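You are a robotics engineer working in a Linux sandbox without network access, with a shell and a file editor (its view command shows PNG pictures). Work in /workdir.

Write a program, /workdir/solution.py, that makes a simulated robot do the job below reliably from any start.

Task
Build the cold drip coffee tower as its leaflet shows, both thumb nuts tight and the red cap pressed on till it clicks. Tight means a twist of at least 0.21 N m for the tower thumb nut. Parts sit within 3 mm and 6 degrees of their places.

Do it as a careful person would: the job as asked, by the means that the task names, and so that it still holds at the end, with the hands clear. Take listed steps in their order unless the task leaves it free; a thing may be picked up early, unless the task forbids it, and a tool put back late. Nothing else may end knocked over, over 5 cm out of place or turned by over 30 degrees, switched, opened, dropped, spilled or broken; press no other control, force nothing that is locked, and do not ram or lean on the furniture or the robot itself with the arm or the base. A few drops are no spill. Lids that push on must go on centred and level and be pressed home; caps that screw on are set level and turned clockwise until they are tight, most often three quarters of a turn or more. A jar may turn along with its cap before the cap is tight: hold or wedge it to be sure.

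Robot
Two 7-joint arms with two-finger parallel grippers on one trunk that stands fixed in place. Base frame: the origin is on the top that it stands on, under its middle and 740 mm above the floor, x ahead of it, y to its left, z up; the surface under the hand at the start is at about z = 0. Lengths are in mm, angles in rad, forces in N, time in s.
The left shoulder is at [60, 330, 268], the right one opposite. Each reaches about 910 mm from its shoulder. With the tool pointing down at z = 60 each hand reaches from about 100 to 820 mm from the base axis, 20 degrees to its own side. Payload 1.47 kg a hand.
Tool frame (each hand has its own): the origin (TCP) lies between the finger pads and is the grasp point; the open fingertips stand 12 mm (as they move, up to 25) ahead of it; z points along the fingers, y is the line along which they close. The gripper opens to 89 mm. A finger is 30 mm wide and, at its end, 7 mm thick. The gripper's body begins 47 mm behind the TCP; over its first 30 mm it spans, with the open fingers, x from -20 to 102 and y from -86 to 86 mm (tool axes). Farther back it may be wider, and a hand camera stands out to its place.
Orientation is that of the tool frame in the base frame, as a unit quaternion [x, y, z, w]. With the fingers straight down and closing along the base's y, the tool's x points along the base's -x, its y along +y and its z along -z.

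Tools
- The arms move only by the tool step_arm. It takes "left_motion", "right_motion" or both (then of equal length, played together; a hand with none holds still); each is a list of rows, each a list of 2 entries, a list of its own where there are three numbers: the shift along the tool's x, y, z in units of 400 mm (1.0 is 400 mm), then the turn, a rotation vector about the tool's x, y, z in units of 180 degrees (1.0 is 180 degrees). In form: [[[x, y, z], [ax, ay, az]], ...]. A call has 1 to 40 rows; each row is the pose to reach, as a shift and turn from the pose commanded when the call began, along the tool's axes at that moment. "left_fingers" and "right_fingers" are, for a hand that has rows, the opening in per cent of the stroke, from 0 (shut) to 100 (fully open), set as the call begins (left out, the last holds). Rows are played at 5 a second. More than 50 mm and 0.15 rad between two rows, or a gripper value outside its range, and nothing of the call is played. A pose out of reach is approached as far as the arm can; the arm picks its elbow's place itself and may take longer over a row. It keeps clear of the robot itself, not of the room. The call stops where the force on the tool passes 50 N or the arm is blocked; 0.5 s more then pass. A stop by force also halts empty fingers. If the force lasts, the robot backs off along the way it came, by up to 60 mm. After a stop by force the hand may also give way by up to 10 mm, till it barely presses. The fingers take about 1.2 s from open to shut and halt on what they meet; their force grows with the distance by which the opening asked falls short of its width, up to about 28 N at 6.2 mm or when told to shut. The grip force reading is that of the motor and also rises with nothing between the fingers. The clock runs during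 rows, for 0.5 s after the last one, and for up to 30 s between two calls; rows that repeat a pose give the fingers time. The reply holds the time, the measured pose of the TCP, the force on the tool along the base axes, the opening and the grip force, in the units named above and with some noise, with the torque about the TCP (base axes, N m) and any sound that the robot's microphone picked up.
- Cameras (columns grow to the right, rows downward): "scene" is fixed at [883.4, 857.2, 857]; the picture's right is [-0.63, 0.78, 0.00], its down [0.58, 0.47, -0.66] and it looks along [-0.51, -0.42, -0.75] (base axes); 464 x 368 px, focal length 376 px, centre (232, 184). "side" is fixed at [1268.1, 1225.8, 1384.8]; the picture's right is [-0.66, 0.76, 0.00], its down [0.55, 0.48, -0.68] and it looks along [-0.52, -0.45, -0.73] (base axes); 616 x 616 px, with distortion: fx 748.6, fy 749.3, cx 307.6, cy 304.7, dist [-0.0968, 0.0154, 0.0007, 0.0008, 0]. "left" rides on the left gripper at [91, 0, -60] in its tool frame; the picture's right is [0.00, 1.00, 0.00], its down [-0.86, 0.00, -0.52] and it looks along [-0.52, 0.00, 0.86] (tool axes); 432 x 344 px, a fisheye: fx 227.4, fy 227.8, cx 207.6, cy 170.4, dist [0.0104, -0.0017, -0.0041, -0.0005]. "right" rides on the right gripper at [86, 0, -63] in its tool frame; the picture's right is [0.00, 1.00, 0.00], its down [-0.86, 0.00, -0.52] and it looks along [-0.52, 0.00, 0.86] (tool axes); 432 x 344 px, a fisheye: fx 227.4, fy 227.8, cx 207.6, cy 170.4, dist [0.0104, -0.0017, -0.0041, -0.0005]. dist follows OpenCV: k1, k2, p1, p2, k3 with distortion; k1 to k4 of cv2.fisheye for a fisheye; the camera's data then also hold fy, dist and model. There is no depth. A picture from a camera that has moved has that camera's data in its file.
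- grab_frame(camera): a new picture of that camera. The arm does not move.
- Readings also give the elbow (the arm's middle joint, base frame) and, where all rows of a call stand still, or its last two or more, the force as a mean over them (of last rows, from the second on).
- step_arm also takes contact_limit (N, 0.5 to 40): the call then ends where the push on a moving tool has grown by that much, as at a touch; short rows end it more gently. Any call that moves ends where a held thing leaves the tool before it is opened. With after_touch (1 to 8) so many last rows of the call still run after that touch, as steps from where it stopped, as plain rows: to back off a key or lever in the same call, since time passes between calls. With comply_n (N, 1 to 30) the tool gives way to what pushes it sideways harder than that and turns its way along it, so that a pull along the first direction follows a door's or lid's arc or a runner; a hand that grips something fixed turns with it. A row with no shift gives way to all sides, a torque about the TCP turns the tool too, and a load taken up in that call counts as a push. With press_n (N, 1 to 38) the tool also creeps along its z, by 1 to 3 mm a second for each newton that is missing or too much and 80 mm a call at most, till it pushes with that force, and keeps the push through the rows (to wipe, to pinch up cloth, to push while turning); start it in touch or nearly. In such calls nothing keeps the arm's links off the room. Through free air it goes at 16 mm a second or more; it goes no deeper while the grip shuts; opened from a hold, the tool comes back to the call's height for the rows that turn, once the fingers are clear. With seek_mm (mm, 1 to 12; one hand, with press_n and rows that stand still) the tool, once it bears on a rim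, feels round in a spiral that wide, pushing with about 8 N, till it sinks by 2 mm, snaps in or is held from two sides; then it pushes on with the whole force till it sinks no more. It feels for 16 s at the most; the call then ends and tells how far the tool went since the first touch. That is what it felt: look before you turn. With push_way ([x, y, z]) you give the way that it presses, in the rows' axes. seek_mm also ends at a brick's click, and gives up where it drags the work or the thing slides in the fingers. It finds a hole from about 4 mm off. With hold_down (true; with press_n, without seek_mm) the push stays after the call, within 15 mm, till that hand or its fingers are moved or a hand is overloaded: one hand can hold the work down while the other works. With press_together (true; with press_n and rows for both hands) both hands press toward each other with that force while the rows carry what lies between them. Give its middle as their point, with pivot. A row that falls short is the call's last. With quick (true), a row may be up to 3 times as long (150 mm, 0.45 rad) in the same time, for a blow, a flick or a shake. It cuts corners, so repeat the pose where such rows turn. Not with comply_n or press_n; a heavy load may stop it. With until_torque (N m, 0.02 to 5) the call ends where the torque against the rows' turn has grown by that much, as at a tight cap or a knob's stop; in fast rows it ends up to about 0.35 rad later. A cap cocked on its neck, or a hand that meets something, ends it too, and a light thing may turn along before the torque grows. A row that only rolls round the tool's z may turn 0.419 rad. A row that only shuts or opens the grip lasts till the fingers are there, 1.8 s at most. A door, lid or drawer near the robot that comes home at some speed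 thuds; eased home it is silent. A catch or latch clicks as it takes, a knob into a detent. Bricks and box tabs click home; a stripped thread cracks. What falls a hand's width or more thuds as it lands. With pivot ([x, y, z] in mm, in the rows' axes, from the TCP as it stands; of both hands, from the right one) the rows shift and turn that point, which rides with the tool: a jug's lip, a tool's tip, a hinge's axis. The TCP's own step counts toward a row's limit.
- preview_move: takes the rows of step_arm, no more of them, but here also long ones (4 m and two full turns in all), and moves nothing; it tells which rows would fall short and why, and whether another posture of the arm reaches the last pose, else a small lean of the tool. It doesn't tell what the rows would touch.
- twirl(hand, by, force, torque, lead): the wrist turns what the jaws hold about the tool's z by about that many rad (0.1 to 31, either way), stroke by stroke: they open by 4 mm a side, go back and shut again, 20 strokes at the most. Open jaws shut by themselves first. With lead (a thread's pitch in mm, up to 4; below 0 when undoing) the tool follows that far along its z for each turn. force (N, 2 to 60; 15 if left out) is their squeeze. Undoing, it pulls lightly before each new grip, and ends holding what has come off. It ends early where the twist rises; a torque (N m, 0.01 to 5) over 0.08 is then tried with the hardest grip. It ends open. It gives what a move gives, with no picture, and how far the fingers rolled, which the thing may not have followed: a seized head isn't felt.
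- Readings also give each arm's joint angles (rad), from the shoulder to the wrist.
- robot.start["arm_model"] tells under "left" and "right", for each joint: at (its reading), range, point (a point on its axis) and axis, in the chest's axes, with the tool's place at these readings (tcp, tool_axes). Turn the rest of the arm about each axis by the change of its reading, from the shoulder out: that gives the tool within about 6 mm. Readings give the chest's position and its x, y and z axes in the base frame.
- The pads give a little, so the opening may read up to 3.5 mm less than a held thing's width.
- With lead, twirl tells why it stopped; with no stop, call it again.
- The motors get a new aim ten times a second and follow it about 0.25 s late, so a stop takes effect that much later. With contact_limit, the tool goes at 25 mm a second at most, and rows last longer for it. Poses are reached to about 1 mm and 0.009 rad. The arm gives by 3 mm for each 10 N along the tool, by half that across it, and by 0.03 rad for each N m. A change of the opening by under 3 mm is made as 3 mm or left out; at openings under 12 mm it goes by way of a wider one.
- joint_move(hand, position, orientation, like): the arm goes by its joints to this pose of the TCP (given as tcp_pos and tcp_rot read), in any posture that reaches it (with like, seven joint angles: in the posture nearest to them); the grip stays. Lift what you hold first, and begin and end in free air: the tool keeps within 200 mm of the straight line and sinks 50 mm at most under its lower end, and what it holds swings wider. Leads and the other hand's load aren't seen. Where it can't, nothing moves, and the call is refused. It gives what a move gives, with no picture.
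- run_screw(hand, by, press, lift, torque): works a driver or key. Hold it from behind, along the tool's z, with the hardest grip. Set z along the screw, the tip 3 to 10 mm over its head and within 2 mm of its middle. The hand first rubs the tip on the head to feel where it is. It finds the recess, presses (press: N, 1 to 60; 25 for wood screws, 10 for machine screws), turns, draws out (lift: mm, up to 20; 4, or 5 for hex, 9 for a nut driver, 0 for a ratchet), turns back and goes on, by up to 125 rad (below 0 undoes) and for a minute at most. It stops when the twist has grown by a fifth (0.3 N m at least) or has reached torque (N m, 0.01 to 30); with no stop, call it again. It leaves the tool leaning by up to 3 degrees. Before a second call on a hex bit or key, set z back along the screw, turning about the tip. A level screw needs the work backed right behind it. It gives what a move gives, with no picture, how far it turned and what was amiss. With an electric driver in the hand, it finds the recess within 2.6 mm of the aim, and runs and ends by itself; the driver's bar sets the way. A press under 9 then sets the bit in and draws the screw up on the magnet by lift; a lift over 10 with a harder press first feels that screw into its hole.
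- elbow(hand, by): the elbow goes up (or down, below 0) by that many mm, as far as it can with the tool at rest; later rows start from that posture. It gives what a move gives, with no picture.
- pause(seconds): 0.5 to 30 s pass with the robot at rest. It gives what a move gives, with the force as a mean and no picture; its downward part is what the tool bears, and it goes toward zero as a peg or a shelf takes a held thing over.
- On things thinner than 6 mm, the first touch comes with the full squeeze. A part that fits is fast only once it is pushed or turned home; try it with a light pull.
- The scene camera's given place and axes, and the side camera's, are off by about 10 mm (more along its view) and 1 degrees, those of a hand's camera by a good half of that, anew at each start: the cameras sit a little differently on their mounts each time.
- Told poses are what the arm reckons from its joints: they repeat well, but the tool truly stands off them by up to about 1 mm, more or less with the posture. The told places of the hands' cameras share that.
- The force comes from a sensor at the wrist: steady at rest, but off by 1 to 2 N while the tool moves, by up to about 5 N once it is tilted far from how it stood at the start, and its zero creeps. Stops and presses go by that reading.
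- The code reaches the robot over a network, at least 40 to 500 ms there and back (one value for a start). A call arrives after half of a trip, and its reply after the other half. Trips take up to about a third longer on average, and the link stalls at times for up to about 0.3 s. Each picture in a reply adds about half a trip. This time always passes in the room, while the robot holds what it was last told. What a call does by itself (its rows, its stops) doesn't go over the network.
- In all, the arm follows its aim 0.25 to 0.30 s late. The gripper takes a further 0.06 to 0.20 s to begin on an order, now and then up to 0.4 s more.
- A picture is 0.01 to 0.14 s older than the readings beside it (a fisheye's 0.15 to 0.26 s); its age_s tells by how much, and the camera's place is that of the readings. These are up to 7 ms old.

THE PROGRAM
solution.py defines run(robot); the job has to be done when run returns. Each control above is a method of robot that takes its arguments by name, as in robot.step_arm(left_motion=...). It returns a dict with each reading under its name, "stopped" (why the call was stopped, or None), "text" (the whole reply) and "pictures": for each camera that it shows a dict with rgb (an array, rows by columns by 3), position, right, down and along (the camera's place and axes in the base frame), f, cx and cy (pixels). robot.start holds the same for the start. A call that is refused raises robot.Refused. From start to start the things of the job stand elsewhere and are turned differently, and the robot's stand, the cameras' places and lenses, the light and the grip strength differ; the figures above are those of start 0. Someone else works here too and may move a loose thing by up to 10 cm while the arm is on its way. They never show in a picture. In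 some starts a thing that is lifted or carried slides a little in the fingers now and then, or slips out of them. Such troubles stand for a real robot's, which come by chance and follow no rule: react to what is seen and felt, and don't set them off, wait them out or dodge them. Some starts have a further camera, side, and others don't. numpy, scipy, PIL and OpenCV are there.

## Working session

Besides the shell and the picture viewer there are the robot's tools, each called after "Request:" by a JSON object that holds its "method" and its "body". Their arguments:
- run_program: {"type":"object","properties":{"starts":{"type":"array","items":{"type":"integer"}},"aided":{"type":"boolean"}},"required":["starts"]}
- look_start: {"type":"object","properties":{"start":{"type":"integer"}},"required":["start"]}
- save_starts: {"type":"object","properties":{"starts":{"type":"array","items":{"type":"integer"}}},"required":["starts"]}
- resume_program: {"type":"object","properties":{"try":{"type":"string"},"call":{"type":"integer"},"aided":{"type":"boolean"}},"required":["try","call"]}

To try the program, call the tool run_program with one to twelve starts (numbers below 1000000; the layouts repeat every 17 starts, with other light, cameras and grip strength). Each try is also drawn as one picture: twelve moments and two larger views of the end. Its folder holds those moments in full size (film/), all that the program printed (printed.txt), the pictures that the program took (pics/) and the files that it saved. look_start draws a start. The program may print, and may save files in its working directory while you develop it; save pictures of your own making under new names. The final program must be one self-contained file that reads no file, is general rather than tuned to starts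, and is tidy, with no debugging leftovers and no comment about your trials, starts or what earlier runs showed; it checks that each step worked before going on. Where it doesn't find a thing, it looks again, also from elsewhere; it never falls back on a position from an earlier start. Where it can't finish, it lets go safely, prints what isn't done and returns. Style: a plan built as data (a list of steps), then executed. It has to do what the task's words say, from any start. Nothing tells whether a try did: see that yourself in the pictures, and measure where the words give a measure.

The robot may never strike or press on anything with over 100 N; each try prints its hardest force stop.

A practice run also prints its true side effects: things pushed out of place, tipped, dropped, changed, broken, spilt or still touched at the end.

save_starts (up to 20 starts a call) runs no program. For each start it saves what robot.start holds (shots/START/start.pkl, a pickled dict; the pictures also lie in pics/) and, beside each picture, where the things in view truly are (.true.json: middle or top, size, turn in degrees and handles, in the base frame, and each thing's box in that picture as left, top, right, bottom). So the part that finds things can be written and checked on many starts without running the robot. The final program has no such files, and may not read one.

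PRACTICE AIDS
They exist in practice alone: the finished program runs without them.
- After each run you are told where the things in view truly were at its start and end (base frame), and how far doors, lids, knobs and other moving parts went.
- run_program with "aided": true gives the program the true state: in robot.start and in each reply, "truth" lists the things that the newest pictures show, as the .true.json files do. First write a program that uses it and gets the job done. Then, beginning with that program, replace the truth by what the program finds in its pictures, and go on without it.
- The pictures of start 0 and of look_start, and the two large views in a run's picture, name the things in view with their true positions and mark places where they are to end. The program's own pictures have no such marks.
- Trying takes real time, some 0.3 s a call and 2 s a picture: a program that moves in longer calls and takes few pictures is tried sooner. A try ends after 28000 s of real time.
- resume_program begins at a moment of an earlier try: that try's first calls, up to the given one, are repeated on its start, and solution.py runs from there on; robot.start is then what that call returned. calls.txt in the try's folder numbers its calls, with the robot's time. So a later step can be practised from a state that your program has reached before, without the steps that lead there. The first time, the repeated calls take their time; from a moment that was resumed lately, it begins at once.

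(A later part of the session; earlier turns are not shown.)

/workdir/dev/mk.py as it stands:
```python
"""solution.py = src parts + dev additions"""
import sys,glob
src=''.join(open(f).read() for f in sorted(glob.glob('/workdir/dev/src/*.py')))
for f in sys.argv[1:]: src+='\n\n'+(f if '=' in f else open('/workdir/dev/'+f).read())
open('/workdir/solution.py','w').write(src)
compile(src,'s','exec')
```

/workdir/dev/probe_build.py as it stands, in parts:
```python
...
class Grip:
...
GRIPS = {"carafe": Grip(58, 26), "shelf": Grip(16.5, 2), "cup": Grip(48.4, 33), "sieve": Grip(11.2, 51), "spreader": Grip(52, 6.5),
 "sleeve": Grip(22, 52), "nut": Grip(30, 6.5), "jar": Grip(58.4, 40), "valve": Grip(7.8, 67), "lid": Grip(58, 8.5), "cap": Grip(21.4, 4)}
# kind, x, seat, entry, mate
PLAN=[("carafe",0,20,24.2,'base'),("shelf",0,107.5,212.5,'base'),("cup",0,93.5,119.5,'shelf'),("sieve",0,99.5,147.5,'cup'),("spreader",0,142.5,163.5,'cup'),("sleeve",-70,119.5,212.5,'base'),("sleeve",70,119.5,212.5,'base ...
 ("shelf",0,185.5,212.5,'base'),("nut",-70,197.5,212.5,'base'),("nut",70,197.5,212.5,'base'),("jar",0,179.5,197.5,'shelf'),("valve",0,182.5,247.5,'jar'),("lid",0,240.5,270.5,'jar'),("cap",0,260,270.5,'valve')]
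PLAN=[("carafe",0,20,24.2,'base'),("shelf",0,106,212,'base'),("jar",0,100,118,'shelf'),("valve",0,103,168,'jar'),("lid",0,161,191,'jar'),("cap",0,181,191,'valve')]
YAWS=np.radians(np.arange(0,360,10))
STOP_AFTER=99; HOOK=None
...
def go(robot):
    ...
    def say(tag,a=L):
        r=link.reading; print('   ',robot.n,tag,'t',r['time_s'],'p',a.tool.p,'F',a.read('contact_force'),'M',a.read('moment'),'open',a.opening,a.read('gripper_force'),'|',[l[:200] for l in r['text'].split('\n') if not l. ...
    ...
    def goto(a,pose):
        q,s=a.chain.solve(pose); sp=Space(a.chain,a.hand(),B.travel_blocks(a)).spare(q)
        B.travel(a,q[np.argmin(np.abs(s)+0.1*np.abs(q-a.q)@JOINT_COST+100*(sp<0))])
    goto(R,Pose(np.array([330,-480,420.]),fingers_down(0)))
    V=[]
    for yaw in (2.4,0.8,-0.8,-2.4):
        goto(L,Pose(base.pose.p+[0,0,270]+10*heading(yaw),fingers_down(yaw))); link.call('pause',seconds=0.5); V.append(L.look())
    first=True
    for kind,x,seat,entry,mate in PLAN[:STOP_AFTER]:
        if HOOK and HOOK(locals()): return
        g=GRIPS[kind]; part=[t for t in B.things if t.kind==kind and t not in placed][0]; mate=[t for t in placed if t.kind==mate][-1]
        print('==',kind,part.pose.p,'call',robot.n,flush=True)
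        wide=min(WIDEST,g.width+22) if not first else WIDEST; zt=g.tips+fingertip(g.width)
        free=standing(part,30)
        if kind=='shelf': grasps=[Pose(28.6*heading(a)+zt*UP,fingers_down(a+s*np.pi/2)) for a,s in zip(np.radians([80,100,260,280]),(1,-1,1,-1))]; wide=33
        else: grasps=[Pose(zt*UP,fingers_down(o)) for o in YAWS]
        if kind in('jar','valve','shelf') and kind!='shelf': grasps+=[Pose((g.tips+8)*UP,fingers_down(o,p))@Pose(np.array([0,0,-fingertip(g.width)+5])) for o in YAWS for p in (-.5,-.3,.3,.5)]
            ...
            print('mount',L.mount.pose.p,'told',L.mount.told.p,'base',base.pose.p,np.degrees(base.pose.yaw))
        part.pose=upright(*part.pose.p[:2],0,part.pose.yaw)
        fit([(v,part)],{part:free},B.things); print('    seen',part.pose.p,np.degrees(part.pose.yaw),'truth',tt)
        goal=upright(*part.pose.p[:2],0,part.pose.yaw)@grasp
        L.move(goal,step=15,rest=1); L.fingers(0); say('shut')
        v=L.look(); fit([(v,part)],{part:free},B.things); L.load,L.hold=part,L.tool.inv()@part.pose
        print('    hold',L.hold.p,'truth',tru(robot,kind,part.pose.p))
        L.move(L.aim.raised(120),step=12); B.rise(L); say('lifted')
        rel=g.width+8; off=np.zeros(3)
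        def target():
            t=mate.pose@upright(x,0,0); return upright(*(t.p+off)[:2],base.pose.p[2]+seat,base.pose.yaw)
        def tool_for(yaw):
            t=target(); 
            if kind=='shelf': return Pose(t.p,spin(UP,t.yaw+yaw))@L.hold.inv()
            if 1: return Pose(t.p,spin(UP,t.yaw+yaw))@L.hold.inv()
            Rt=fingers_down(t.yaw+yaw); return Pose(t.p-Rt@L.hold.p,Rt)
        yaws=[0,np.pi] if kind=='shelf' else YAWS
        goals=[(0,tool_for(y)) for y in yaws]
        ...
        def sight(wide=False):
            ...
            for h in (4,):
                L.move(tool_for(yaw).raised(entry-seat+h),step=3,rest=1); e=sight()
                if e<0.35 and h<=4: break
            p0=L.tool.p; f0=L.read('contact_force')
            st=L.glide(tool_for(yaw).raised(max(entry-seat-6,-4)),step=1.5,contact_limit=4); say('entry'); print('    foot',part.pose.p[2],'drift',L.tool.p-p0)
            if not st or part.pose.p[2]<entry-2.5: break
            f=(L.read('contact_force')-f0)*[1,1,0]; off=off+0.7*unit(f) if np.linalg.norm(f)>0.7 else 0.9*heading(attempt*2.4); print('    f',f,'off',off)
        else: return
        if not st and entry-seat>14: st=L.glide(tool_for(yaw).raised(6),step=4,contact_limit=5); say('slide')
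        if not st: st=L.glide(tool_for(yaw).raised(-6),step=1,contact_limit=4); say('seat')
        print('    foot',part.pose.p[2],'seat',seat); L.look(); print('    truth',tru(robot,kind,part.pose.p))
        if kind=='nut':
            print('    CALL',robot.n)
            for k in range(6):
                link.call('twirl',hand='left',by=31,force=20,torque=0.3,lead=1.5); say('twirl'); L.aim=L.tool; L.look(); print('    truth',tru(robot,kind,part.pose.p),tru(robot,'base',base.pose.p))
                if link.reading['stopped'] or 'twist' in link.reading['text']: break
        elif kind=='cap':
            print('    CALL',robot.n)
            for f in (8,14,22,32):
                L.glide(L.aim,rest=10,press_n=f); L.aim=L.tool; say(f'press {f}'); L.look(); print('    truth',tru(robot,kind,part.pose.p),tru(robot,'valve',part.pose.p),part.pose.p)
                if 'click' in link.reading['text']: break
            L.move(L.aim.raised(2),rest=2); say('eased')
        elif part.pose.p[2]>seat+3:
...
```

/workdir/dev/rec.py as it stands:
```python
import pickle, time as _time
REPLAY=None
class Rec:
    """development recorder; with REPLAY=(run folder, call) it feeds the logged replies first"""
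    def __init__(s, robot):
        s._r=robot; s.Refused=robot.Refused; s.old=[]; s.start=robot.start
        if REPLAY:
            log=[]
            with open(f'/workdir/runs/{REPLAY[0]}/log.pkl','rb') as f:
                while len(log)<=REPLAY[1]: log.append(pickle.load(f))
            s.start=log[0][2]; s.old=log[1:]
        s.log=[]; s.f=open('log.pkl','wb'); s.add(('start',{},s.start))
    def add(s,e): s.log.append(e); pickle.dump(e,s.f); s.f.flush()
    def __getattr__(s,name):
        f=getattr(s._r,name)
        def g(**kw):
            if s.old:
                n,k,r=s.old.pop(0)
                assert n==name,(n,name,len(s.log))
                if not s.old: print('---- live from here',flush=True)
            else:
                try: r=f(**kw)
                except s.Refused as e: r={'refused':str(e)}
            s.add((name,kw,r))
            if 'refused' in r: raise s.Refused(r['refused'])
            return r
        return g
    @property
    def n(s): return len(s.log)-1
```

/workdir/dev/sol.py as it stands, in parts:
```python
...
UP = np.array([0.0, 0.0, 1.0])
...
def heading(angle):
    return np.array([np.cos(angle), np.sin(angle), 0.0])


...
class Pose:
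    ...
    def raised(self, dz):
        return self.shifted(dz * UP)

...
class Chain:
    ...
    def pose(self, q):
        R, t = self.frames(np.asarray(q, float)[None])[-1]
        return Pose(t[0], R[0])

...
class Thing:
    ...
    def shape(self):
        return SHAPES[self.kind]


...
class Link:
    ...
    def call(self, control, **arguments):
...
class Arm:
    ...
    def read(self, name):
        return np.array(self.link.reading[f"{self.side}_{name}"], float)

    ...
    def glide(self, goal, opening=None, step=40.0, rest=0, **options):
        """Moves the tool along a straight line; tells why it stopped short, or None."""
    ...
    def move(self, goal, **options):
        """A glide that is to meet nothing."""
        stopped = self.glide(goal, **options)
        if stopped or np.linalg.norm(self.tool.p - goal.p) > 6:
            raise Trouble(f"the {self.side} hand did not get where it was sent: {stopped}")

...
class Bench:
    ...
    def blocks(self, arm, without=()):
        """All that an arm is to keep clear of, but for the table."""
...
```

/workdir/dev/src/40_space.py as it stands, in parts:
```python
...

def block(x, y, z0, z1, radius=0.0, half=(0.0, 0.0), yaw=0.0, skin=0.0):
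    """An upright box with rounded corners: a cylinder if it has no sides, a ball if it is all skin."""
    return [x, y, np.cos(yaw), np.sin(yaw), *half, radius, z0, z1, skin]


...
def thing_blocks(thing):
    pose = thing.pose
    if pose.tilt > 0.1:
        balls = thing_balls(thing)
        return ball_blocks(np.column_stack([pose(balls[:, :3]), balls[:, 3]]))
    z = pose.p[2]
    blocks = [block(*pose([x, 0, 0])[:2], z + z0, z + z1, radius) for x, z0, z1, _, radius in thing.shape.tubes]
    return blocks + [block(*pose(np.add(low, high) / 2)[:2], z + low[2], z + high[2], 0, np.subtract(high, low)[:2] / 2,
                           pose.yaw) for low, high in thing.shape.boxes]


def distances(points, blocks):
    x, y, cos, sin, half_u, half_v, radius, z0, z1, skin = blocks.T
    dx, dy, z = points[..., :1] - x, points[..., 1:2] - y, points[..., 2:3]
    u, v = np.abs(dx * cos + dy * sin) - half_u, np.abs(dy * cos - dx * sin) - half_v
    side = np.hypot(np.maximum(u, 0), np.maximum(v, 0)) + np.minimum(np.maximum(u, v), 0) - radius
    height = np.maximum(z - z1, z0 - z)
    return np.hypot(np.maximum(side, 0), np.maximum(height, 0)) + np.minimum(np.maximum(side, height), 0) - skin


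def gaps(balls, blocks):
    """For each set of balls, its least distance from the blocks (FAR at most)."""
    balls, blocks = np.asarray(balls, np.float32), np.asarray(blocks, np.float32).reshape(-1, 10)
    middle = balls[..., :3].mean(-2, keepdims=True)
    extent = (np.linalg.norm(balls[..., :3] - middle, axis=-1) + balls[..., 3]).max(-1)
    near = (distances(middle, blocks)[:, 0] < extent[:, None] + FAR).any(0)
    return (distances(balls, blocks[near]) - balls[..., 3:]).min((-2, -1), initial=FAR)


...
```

```bash
cd /workdir/dev; python - <<'EOF'
s=open('src/40_space.py').read()
s=s.replace("def block(x, y, z0, z1, radius=0.0, half=(0.0, 0.0), yaw=0.0, skin=0.0):","def block(x, y, z0, z1, radius=0.0, half=(0.0, 0.0), yaw=0.0, skin=0.0, bore=0.0):")
s=s.replace("*half, radius, z0, z1, skin]","*half, radius, z0, z1, skin, radius - bore if bore else 1e4]")
s=s.replace("z + z0, z + z1, radius) for x, z0, z1, _, radius in thing.shape.tubes]","z + z0, z + z1, radius, bore=bore)\n              for x, z0, z1, bore, radius in thing.shape.tubes]")
s=s.replace("z0, z1, skin = blocks.T","z0, z1, skin, wall = blocks.T")
s=s.replace("    height = np.maximum(z - z1, z0 - z)\n","    side, height = np.maximum(side, -side - wall), np.maximum(z - z1, z0 - z)\n")
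s=s.replace("reshape(-1, 10)","reshape(-1, 11)")
open('src/40_space.py','w').write(s)
s=open('probe_build.py').read()
a=s.index("        off=np.zeros(3)\n        for attempt"); b=s.index("        if not st and entry-seat>14")
s=s[:a]+'''        off=2*heading(len(placed)*2.4); L.move(tool_for(yaw).raised(entry-seat+4),step=3,rest=1); sight()
        st=L.glide(tool_for(yaw).raised(max(entry-seat-6,-4)),step=1.5,contact_limit=4); say('entry'); print('    foot',part.pose.p[2],'off',off)
        if st and part.pose.p[2]>entry-2.5:
            L.glide(L.aim,rest=3,press_n=4,seek_mm=4,push_way=list(L.aim.R.T@-UP)); L.aim=L.tool; say('seek'); off=0*off; link.call('pause',seconds=0.5); sight(); st=None
            if part.pose.p[2]>entry-1.5: print('SEEK FAILED'); return
        off=(part.pose.p-target().p+off)*[1,1,0]*0.5
'''+s[b:]
s=s.replace("if not st and entry-seat>14:","if not st and part.pose.p[2]-seat>10:")
s=s.replace("for k in range(6):\n                link.call('twirl'","for k in range(0):\n                link.call('twirl'")
s=s.replace('"valve": Grip(7.8, 67)','"valve": Grip(7.8, 62)')
s=s.replace('''PLAN=[("carafe",0,20,24.2,'base'),("shelf",0,106,212,'base'),("jar"''','''PLAN=[("carafe",0,20,24.2,'base'),("shelf",0,106,212,'base'),("cup",0,92,118,'shelf'),("sieve",0,96,146,'cup'),("spreader",0,140,160,'cup'),("sleeve",-70,118,212,'base'),("sleeve",70,118,212,'base'),("shelf",0,184,212,'base'),("nut",-70,196,212,'base')]
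SHORT=[("carafe",0,20,24.2,'base'),("shelf",0,106,212,'base'),("jar"''')
s=s.replace("in PLAN[:STOP_AFTER]:","in (SHORT if base.pose.p[0]>400 else PLAN):")
open('probe_build.py','w').write(s)
EOF
python mk.py rec.py probe_build.py
```

```text
(no output)
```

Request:
{"method": "run_program", "body": {"starts": [14,30], "aided": true}}

```text
start 14: the program crashed; ended at 162 s after 101 calls; force stops 0; side effects: ct sieve is still touched; picture: runs/016_start14/film.png
truly, at the start (base frame, mm): drip tower base middle [286.0, 296.0, 106.0], turned 17.0 degrees; amber carafe middle [479.0, 339.0, 33.0], turned -106.0 degrees; tower shelf middle [257.0, 147.0, 6.0], turned -7.0 degrees; white filter cup middle [410.0, 98.0, 27.0], turned 175.0 degrees; stemmed sieve middle [321.0, -18.0, 32.0], turned -93.0 degrees; black drip spreader middle [350.0, -139.0, 8.0], turned 124.0 degrees; brass post sleeve middle [472.0, 595.0, 33.0], turned 78.0 degrees; brass post sleeve middle [358.0, 711.0, 33.0], turned -62.0 degrees; tower shelf middle [211.0, 601.0, 6.0], turned 88.0 degrees; clear water jar middle [514.0, 213.0, 34.0], turned -66.0 degrees; drip valve middle [281.0, 464.0, 44.0], turned 55.0 degrees; wooden jar lid middle [393.0, 631.0, 8.0], turned 138.0 degrees; tower thumb nut middle [205.0, 9.0, 8.0], turned 17.0 degrees; tower thumb nut middle [521.0, 518.0, 8.0], turned -125.0 degrees; red valve cap middle [440.0, 442.0, 8.0], turned -27.0 degrees
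truly, at the end (base frame, mm): drip tower base middle [286.0, 296.0, 106.0], turned 17.0 degrees; amber carafe middle [285.0, 296.0, 53.0], turned -105.0 degrees; tower shelf middle [287.0, 296.0, 112.0], turned 17.0 degrees; white filter cup middle [287.0, 296.0, 119.0], turned -163.0 degrees; stemmed sieve middle [322.0, -18.0, 162.0], turned -93.0 degrees; black drip spreader middle [350.0, -139.0, 8.0], turned 124.0 degrees; brass post sleeve middle [472.0, 595.0, 33.0], turned 78.0 degrees; brass post sleeve middle [358.0, 711.0, 33.0], turned -62.0 degrees; tower shelf middle [211.0, 601.0, 6.0], turned 88.0 degrees; clear water jar middle [514.0, 213.0, 34.0], turned -66.0 degrees; drip valve middle [281.0, 464.0, 44.0], turned 55.0 degrees; wooden jar lid middle [393.0, 631.0, 8.0], turned 138.0 degrees; tower thumb nut middle [205.0, 9.0, 8.0], turned 17.0 degrees; tower thumb nut middle [521.0, 518.0, 8.0], turned -125.0 degrees; red valve cap middle [440.0, 442.0, 8.0], turned -27.0 degrees
, [0.0, 54.0], 175.0, 0)
    74 shut t 122.6 p [410.5  97.7  56.3] F [-0.1 -0.2  0.1] M [ 0.02 -0.05 -0.01] open 48.0 27.9 | []
    hold [-0.04 -0.02 56.07] truth ([410.0, 98.0], [0.0, 54.0], 175.0, 0)
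    77 lifted t 126.9 p [409.5  98.1 185.7] F [-0.5  0.2 -0.6] M [-0.02 -0.07  0.01] open 48.0 27.1 | []
    yaw on tower -149.8180987746563 q [ 0.14 -0.9   0.01  2.8   0.01  1.24 -2.18]
    81 base [285.74 294.82  -0.31] 16.73 mate [  0.95   0.58 106.04] hold [ 0.02  0.01 -0.09] [-0.1  -0.12  0.  ] ERR [-0.52 -0.23 40.33] 0.0 truth ([286.0, 295.0], [132.0, 186.0], -163.0, 0)
    83 base [285.5  294.69  -0.33] 16.69 mate [  0.91   0.53 106.06] hold [ 0.08  0.02 -0.14] [-0.09 -0.12  0.  ] ERR [-0.12 -0.26 29.89] 0.0 truth ([287.0, 297.0], [121.0, 175.0], -163.0, 0)
    84 entry t 136.7 p [287.6 297.  167.6] F [-0.2 -0.1 -0.5] M [ 0.   -0.04  0.02] open 48.0 27.3 | []
    foot 111.6654914220336 off [1.22 1.59 0.  ]
    85 slide t 138.3 p [287.1 296.7 153.4] F [-0.3  0.1 -0.6] M [-0.01 -0.05  0.02] open 48.0 27.8 | []
    86 seat t 140.8 p [287.1 296.5 148.1] F [-0.7  0.1  0.5] M [ 0.   -0.05  0.02] open 48.0 26.8 | ["stopped in row 9 (left hand): the force on the tool changed by as much as was asked; the commanded pose now lies on the row's line, as far along as the tool got"]
    foot 92.16496008520242 seat 92
    truth ([287.0, 296.0], [92.0, 146.0], -163.0, 0)
    88 open t 143.0 p [287.1 296.6 148.1] F [-0.3  0.   0.1] M [-0.02 -0.03  0.01] open 57.3 0.0 | []
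    END truth ([287.0, 296.0], [92.0, 146.0], -163.0, 0) want [286.82 296.12  91.67]
== sieve [320.98 -18.42  -0.  ] call 91
    seen [321.88 -17.69   0.02] -92.99999999999984 truth ([321.0, -18.0], [0.0, 64.0], -93.0, 0)
    98 shut t 158.0 p [321.8 -18.1  75.8] F [-0.4  0.1  0. ] M [-0.02 -0.05  0.01] open 12.1 27.8 | []
    hold [-0.48  0.26 75.77] truth ([321.0, -18.0], [0.0, 64.0], -93.0, 0)
    101 lifted t 162.3 p [322.  -18.  205.6] F [-0.3  0.1 -0.4] M [-0.01 -0.05  0.02] open 12.1 28.0 | []
Traceback (most recent call last):
  File "solution.py", line 956, in run
    go(Rec(robot))
    ~~^^^^^^^^^^^^
  File "solution.py", line 1018, in go
    q,goal=next(B.approaches(L,goals,hand_balls(rel),L.hand()))
           ~~~~^^^^^^^^^^^^^^^^^^^^^^^^^^^^^^^^^^^^^^^^^^^^^^^^
StopIteration

start 30: the program ran to its end; ended at 145 s after 92 calls; force stops 0; side effects: ct jar is still touched; picture: runs/016_start30/film.png
truly, at the start (base frame, mm): drip tower base middle [406.0, 297.0, 106.0], turned -90.0 degrees; amber carafe middle [394.0, -118.0, 33.0], turned 157.0 degrees; tower shelf middle [195.0, 49.0, 6.0], turned -116.0 degrees; white filter cup middle [476.0, 131.0, 27.0], turned 8.0 degrees; stemmed sieve middle [340.0, -36.0, 32.0], turned 46.0 degrees; black drip spreader middle [466.0, -5.0, 8.0], turned -61.0 degrees; brass post sleeve middle [288.0, 254.0, 33.0], turned 56.0 degrees; brass post sleeve middle [404.0, 558.0, 33.0], turned 24.0 degrees; tower shelf middle [285.0, 672.0, 6.0], turned -112.0 degrees; clear water jar middle [222.0, 339.0, 34.0], turned -114.0 degrees; drip valve middle [506.0, 464.0, 44.0], turned -89.0 degrees; wooden jar lid middle [289.0, 496.0, 8.0], turned -56.0 degrees; tower thumb nut middle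 [506.0, 283.0, 8.0], turned -123.0 degrees; tower thumb nut middle [466.0, 613.0, 8.0], turned 132.0 degrees; red valve cap middle [441.0, 691.0, 8.0], turned -74.0 degrees; cold drip tower leaflet middle [43.0, 659.0, 133.0], turned 91.0 degrees
truly, at the end (base frame, mm): drip tower base middle [406.0, 297.0, 106.0], turned -90.0 degrees; amber carafe middle [406.0, 298.0, 53.0], turned -170.0 degrees; tower shelf middle [407.0, 298.0, 112.0], turned -90.0 degrees; white filter cup middle [476.0, 131.0, 27.0], turned 8.0 degrees; stemmed sieve middle [340.0, -36.0, 32.0], turned 46.0 degrees; black drip spreader middle [466.0, -5.0, 8.0], turned -61.0 degrees; brass post sleeve middle [288.0, 254.0, 33.0], turned 56.0 degrees; brass post sleeve middle [404.0, 558.0, 33.0], turned 24.0 degrees; tower shelf middle [285.0, 672.0, 6.0], turned -112.0 degrees; clear water jar middle [408.0, 298.0, 149.0], turned -130.0 degrees; drip valve middle [506.0, 464.0, 44.0], turned -89.0 degrees; wooden jar lid middle [289.0, 496.0, 8.0], turned -56.0 degrees; tower thumb nut middle [506.0, 283.0, 8.0], turned -123.0 degrees; tower thumb nut middle [466.0, 613.0, 8.0], turned 132.0 degrees; red valve cap middle [441.0, 691.0, 8.0], turned -74.0 degrees
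ped in row 7 (left hand): the force on the tool changed by as much as was asked; the commanded pose now lies on the row's line, as far along as the tool got"]
    foot 210.92351493785924 off [ 0.17 -1.99  0.  ]
    62 seek t 101.8 p [434.  301.3 177.9] F [-0.1  0.6 -0.3] M [ 0.   -0.02 -0.01] open 15.7 27.4 | ['the left tool went since the first touch: [-1.1, 0.6, -59.3]']
    64 base [406.28 296.64  -0.25] -90.21 mate [0. 0. 0.] hold [-0.11  0.09 -0.61] [-0.8  -1.18  0.28] ERR [-0.28 -0.75 45.89] -0.18 truth ([406.0, 296.0], [151.0, 164.0], -90.0, 0)
    65 slide t 106.1 p [434.2 301.2 137.7] F [ 0.  -0.2 -0.9] M [0.04 0.01 0.  ] open 15.7 27.6 | []
    66 seat t 108.5 p [434.4 301.3 132.5] F [-0.5 -0.1  0.8] M [-0.09  0.04 -0.03] open 15.7 27.8 | ["stopped in row 9 (left hand): the force on the tool changed by as much as was asked; the commanded pose now lies on the row's line, as far along as the tool got"]
    foot 106.38138492908226 seat 106
    truth ([406.0, 297.0], [106.0, 118.0], -90.0, 0)
    68 open t 110.2 p [434.4 301.4 132.5] F [ 0.2 -0.1 -0.2] M [0.02 0.03 0.  ] open 24.9 0.1 | []
    END truth ([406.0, 297.0], [106.0, 118.0], -90.0, 0) want [406.14 296.26 105.75]
== jar [220.78 338.95   0.09] call 71
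    seen [221.67 338.87  -0.07] -114.00000000000065 truth ([222.0, 339.0], [0.0, 68.0], -114.0, 0)
    80 shut t 129.4 p [229.4 340.7  61.7] F [0.4 0.1 0.4] M [-0.04  0.02  0.  ] open 57.1 27.2 | []
    hold [22.39  0.04 57.59] truth ([222.0, 339.0], [0.0, 68.0], -114.0, 0)
    83 lifted t 133.3 p [229.  341.2 192.2] F [ 0.1  0.4 -1.7] M [-0.07  0.06  0.02] open 57.1 27.6 | []
    yaw on tower 90.04618989635422 q [-0.26  0.06  0.34  2.01  0.02  1.58  0.08]
    88 base [407.19 297.3   -0.43] -90.11 mate [  0.77  -0.49 106.15] hold [ 0.4  -0.24 -0.37] [ 0.09  0.19 -0.05] ERR [ 0.08  0.71 32.52] -0.0 truth ([406.0, 297.0], [131.0, 200.0], -130.0, 0)
    90 base [407.18 297.24  -0.18] -90.18 mate [  0.83  -0.38 106.21] hold [ 0.47 -0.12 -0.46] [ 0.07  0.19 -0.04] ERR [ 0.77  0.8  22.4 ] -0.0 truth ([408.0, 299.0], [121.0, 190.0], -130.0, 0)
    91 entry t 144.9 p [415.6 298.2 176.4] F [ 0.2  0.1 -1.6] M [-0.02  0.08  0.01] open 57.1 27.3 | ["stopped in row 7 (left hand): the force on the tool changed by as much as was asked; the commanded pose now lies on the row's line, as far along as the tool got"]
    foot 115.3261069055435 off [1.22 1.59 0.  ]
    foot 115.3261069055435 seat 100
    truth ([408.0, 298.0], [115.0, 183.0], -130.0, 0)
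NOT SEATED
```

```bash
cd /workdir/runs; for d in 016_start14 016_start30; do echo "#### $d"; cat $d/printed.txt | sed 's/array//g; s/the force on the tool changed by as much.*/TOUCH/; s/; the commanded pose is now the measured one//; s/stopped in row//; s/ base \[.* hold/ hold/;s/ M \[[^]]*\]//' | cut -c1-230 | grep -v -e lifted -e ' open t' -e seen -e 'yaw on' -e shut -e '^    hold' -e '^    truth' -e ' slide t'; done
```

```text
#### 016_start14
== carafe [479. 339.   0.] call 19
mount [ 88.99   4.94 -63.14] told [ 86.2   0.2 -62.7] base [285.88 295.42  -0.38] 16.571371395859547
    33 hold [-0.09  0.09 -0.02] [-0.09 -0.26 -0.  ] ERR [-0.14  1.07 17.55] 0.0 truth ([286.0, 295.0], [37.0, 103.0], -104.0, 0)
    35 hold [-0.14 -0.   -0.05] [-0.02 -0.32 -0.  ] ERR [-0.03  0.14  8.35] 0.0 truth ([284.0, 296.0], [28.0, 94.0], -104.0, 0)
    36 entry t 59.2 p [284.8 295.5  67.5] F [ 0.8 -0.1  0.3] open 56.9 27.0 | [" 7 (left hand): TOUCH
    foot 21.021907370880996 off [-1.47  1.35  0.  ]
    foot 21.021907370880996 seat 20
    END truth ([285.0, 296.0], [20.0, 86.0], -105.0, 0) want [285.6  295.32  19.87]
== shelf [256.89 146.87  -0.05] call 41
    55 hold [-0.14  0.07  0.03] [-0.18 -0.59  0.16] ERR [  0.3    0.28 119.42] -0.18 truth ([286.0, 295.0], [225.0, 237.0], 17.0, 0)
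    57 hold [-0.13  0.06 -0.04] [-0.27 -0.59  0.15] ERR [ -0.14  -0.64 110.26] -0.19 truth ([286.0, 293.0], [215.0, 229.0], 17.0, 1)
    58 entry t 88.4 p [298.9 266.7 238.6] F [-0.2  0.2  0.2] open 15.6 27.9 | [" 6 (left hand): TOUCH
    foot 212.0786099028369 off [ 0.17 -1.99  0.  ]
    59 seek t 97.9 p [298.8 268.7 192.1] F [-0.3 -0.1 -0.2] open 15.6 28.1 | ['the left tool went since the first touch: [-0.7, 2.0, -46.5]']
    61 hold [-0.3   0.14 -0.98] [-0.6  -2.    0.41] ERR [ 0.44  1.24 62.45] 0.4 truth ([286.0, 296.0], [158.0, 190.0], 17.0, 7)
    63 seat t 105.8 p [299.7 270.8 132.2] F [-0.6  0.   0.5] open 15.6 28.0 | [" 9 (left hand): TOUCH
    foot 106.36887706308256 seat 106
    END truth ([287.0, 296.0], [106.0, 118.0], 17.0, 0) want [285.86 295.61 105.98]
== cup [410.46  96.71   0.11] call 68
    81 hold [ 0.02  0.01 -0.09] [-0.1  -0.12  0.  ] ERR [-0.52 -0.23 40.33] 0.0 truth ([286.0, 295.0], [132.0, 186.0], -163.0, 0)
    83 hold [ 0.08  0.02 -0.14] [-0.09 -0.12  0.  ] ERR [-0.12 -0.26 29.89] 0.0 truth ([287.0, 297.0], [121.0, 175.0], -163.0, 0)
    84 entry t 136.7 p [287.6 297.  167.6] F [-0.2 -0.1 -0.5] open 48.0 27.3 | []
    foot 111.6654914220336 off [1.22 1.59 0.  ]
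    86 seat t 140.8 p [287.1 296.5 148.1] F [-0.7  0.1  0.5] open 48.0 26.8 | [" 9 (left hand): TOUCH
    foot 92.16496008520242 seat 92
    END truth ([287.0, 296.0], [92.0, 146.0], -163.0, 0) want [286.82 296.12  91.67]
== sieve [320.98 -18.42  -0.  ] call 91
Traceback (most recent call last):
  File "solution.py", line 956, in run
    go(Rec(robot))
    ~~^^^^^^^^^^^^
  File "solution.py", line 1018, in go
    q,goal=next(B.approaches(L,goals,hand_balls(rel),L.hand()))
           ~~~~^^^^^^^^^^^^^^^^^^^^^^^^^^^^^^^^^^^^^^^^^^^^^^^^
StopIteration
#### 016_start30
== carafe [ 394. -118.    0.] call 19
mount [ 84.85   0.46 -61.84] told [ 86.3   0.5 -63. ] base [406.43 297.14  -0.37] -90.2043161616116
    34 hold [-0.14  0.13 -0.11] [-0.1  -0.31 -0.  ] ERR [-0.29  0.15 17.97] -0.0 truth ([407.0, 297.0], [37.0, 104.0], -170.0, 0)
    36 hold [-0.15  0.14 -0.11] [-0.09 -0.32 -0.  ] ERR [0.55 0.18 8.6 ] -0.0 truth ([406.0, 298.0], [28.0, 94.0], -170.0, 0)
    37 entry t 60.0 p [406.1 298.5  67.5] F [0.3 0.1 0.6] open 58.0 27.1 | [" 7 (left hand): TOUCH
    foot 20.940924824940005 off [-1.47  1.35  0.  ]
    foot 20.940924824940005 seat 20
    END truth ([406.0, 298.0], [20.0, 86.0], -170.0, 0) want [406.66 297.73  20.04]
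== shelf [194.33  48.5    0.11] call 42
    58 hold [-0.11  0.18 -0.04] [-0.48 -0.59  0.17] ERR [  0.98   0.36 120.73] -0.29 truth ([408.0, 298.0], [226.0, 238.0], -90.0, 0)
    60 hold [-0.1   0.2  -0.23] [-0.93 -0.73  0.13] ERR [  0.06   0.27 110.46] 0.23 truth ([407.0, 295.0], [215.0, 228.0], -90.0, 1)
    61 entry t 92.5 p [434.7 300.7 237.4] F [-0.4  0.3 -0.1] open 15.7 28.2 | [" 7 (left hand): TOUCH
    foot 210.92351493785924 off [ 0.17 -1.99  0.  ]
    62 seek t 101.8 p [434.  301.3 177.9] F [-0.1  0.6 -0.3] open 15.7 27.4 | ['the left tool went since the first touch: [-1.1, 0.6, -59.3]']
    64 hold [-0.11  0.09 -0.61] [-0.8  -1.18  0.28] ERR [-0.28 -0.75 45.89] -0.18 truth ([406.0, 296.0], [151.0, 164.0], -90.0, 0)
    66 seat t 108.5 p [434.4 301.3 132.5] F [-0.5 -0.1  0.8] open 15.7 27.8 | [" 9 (left hand): TOUCH
    foot 106.38138492908226 seat 106
    END truth ([406.0, 297.0], [106.0, 118.0], -90.0, 0) want [406.14 296.26 105.75]
== jar [220.78 338.95   0.09] call 71
    88 hold [ 0.4  -0.24 -0.37] [ 0.09  0.19 -0.05] ERR [ 0.08  0.71 32.52] -0.0 truth ([406.0, 297.0], [131.0, 200.0], -130.0, 0)
    90 hold [ 0.47 -0.12 -0.46] [ 0.07  0.19 -0.04] ERR [ 0.77  0.8  22.4 ] -0.0 truth ([408.0, 299.0], [121.0, 190.0], -130.0, 0)
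    91 entry t 144.9 p [415.6 298.2 176.4] F [ 0.2  0.1 -1.6] open 57.1 27.3 | [" 7 (left hand): TOUCH
    foot 115.3261069055435 off [1.22 1.59 0.  ]
    foot 115.3261069055435 seat 100
NOT SEATED
```

```bash
cd /workdir; ls; ls dev dev/src; wc -l dev/src/*.py dev/*.py
```

```text
dev
pics
runs
shots
solution.py
start0
v
dev:
S.py
basefit.py
cal14.py
cal2.py
cal3.py
cam0.py
carve.py
carve2.py
col0.py
exp1.py
fing.py
fing2.py
lib0.py
m14.pkl
m14b.pkl
m14c.pkl
mk.py
mont.py
ov.py
probe_build.py
probe_jm.py
rec.py
shp.py
shpfit.py
sol.py
src
t1.py
t2.py
t3.py
t4.py
truth.py
viz.py

dev/src:
00_head.py
10_kin.py
20_shapes.py
30_see.py
40_space.py
50_arm.py
55_bench.py
    98 dev/src/00_head.py
   153 dev/src/10_kin.py
   157 dev/src/20_shapes.py
   202 dev/src/30_see.py
   125 dev/src/40_space.py
    96 dev/src/50_arm.py
    77 dev/src/55_bench.py
    12 dev/S.py
    28 dev/basefit.py
    14 dev/cal14.py
    35 dev/cal2.py
    32 dev/cal3.py
    34 dev/cam0.py
    38 dev/carve.py
    31 dev/carve2.py
    31 dev/col0.py
    38 dev/exp1.py
    21 dev/fing.py
    19 dev/fing2.py
    45 dev/lib0.py
     6 dev/mk.py
    15 dev/mont.py
    22 dev/ov.py
   116 dev/probe_build.py
    26 dev/probe_jm.py
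    29 dev/rec.py
    23 dev/shp.py
    51 dev/shpfit.py
   907 dev/sol.py
    16 dev/t1.py
    20 dev/t2.py
    11 dev/t3.py
    15 dev/t4.py
    23 dev/truth.py
    33 dev/viz.py
  2599 total
```

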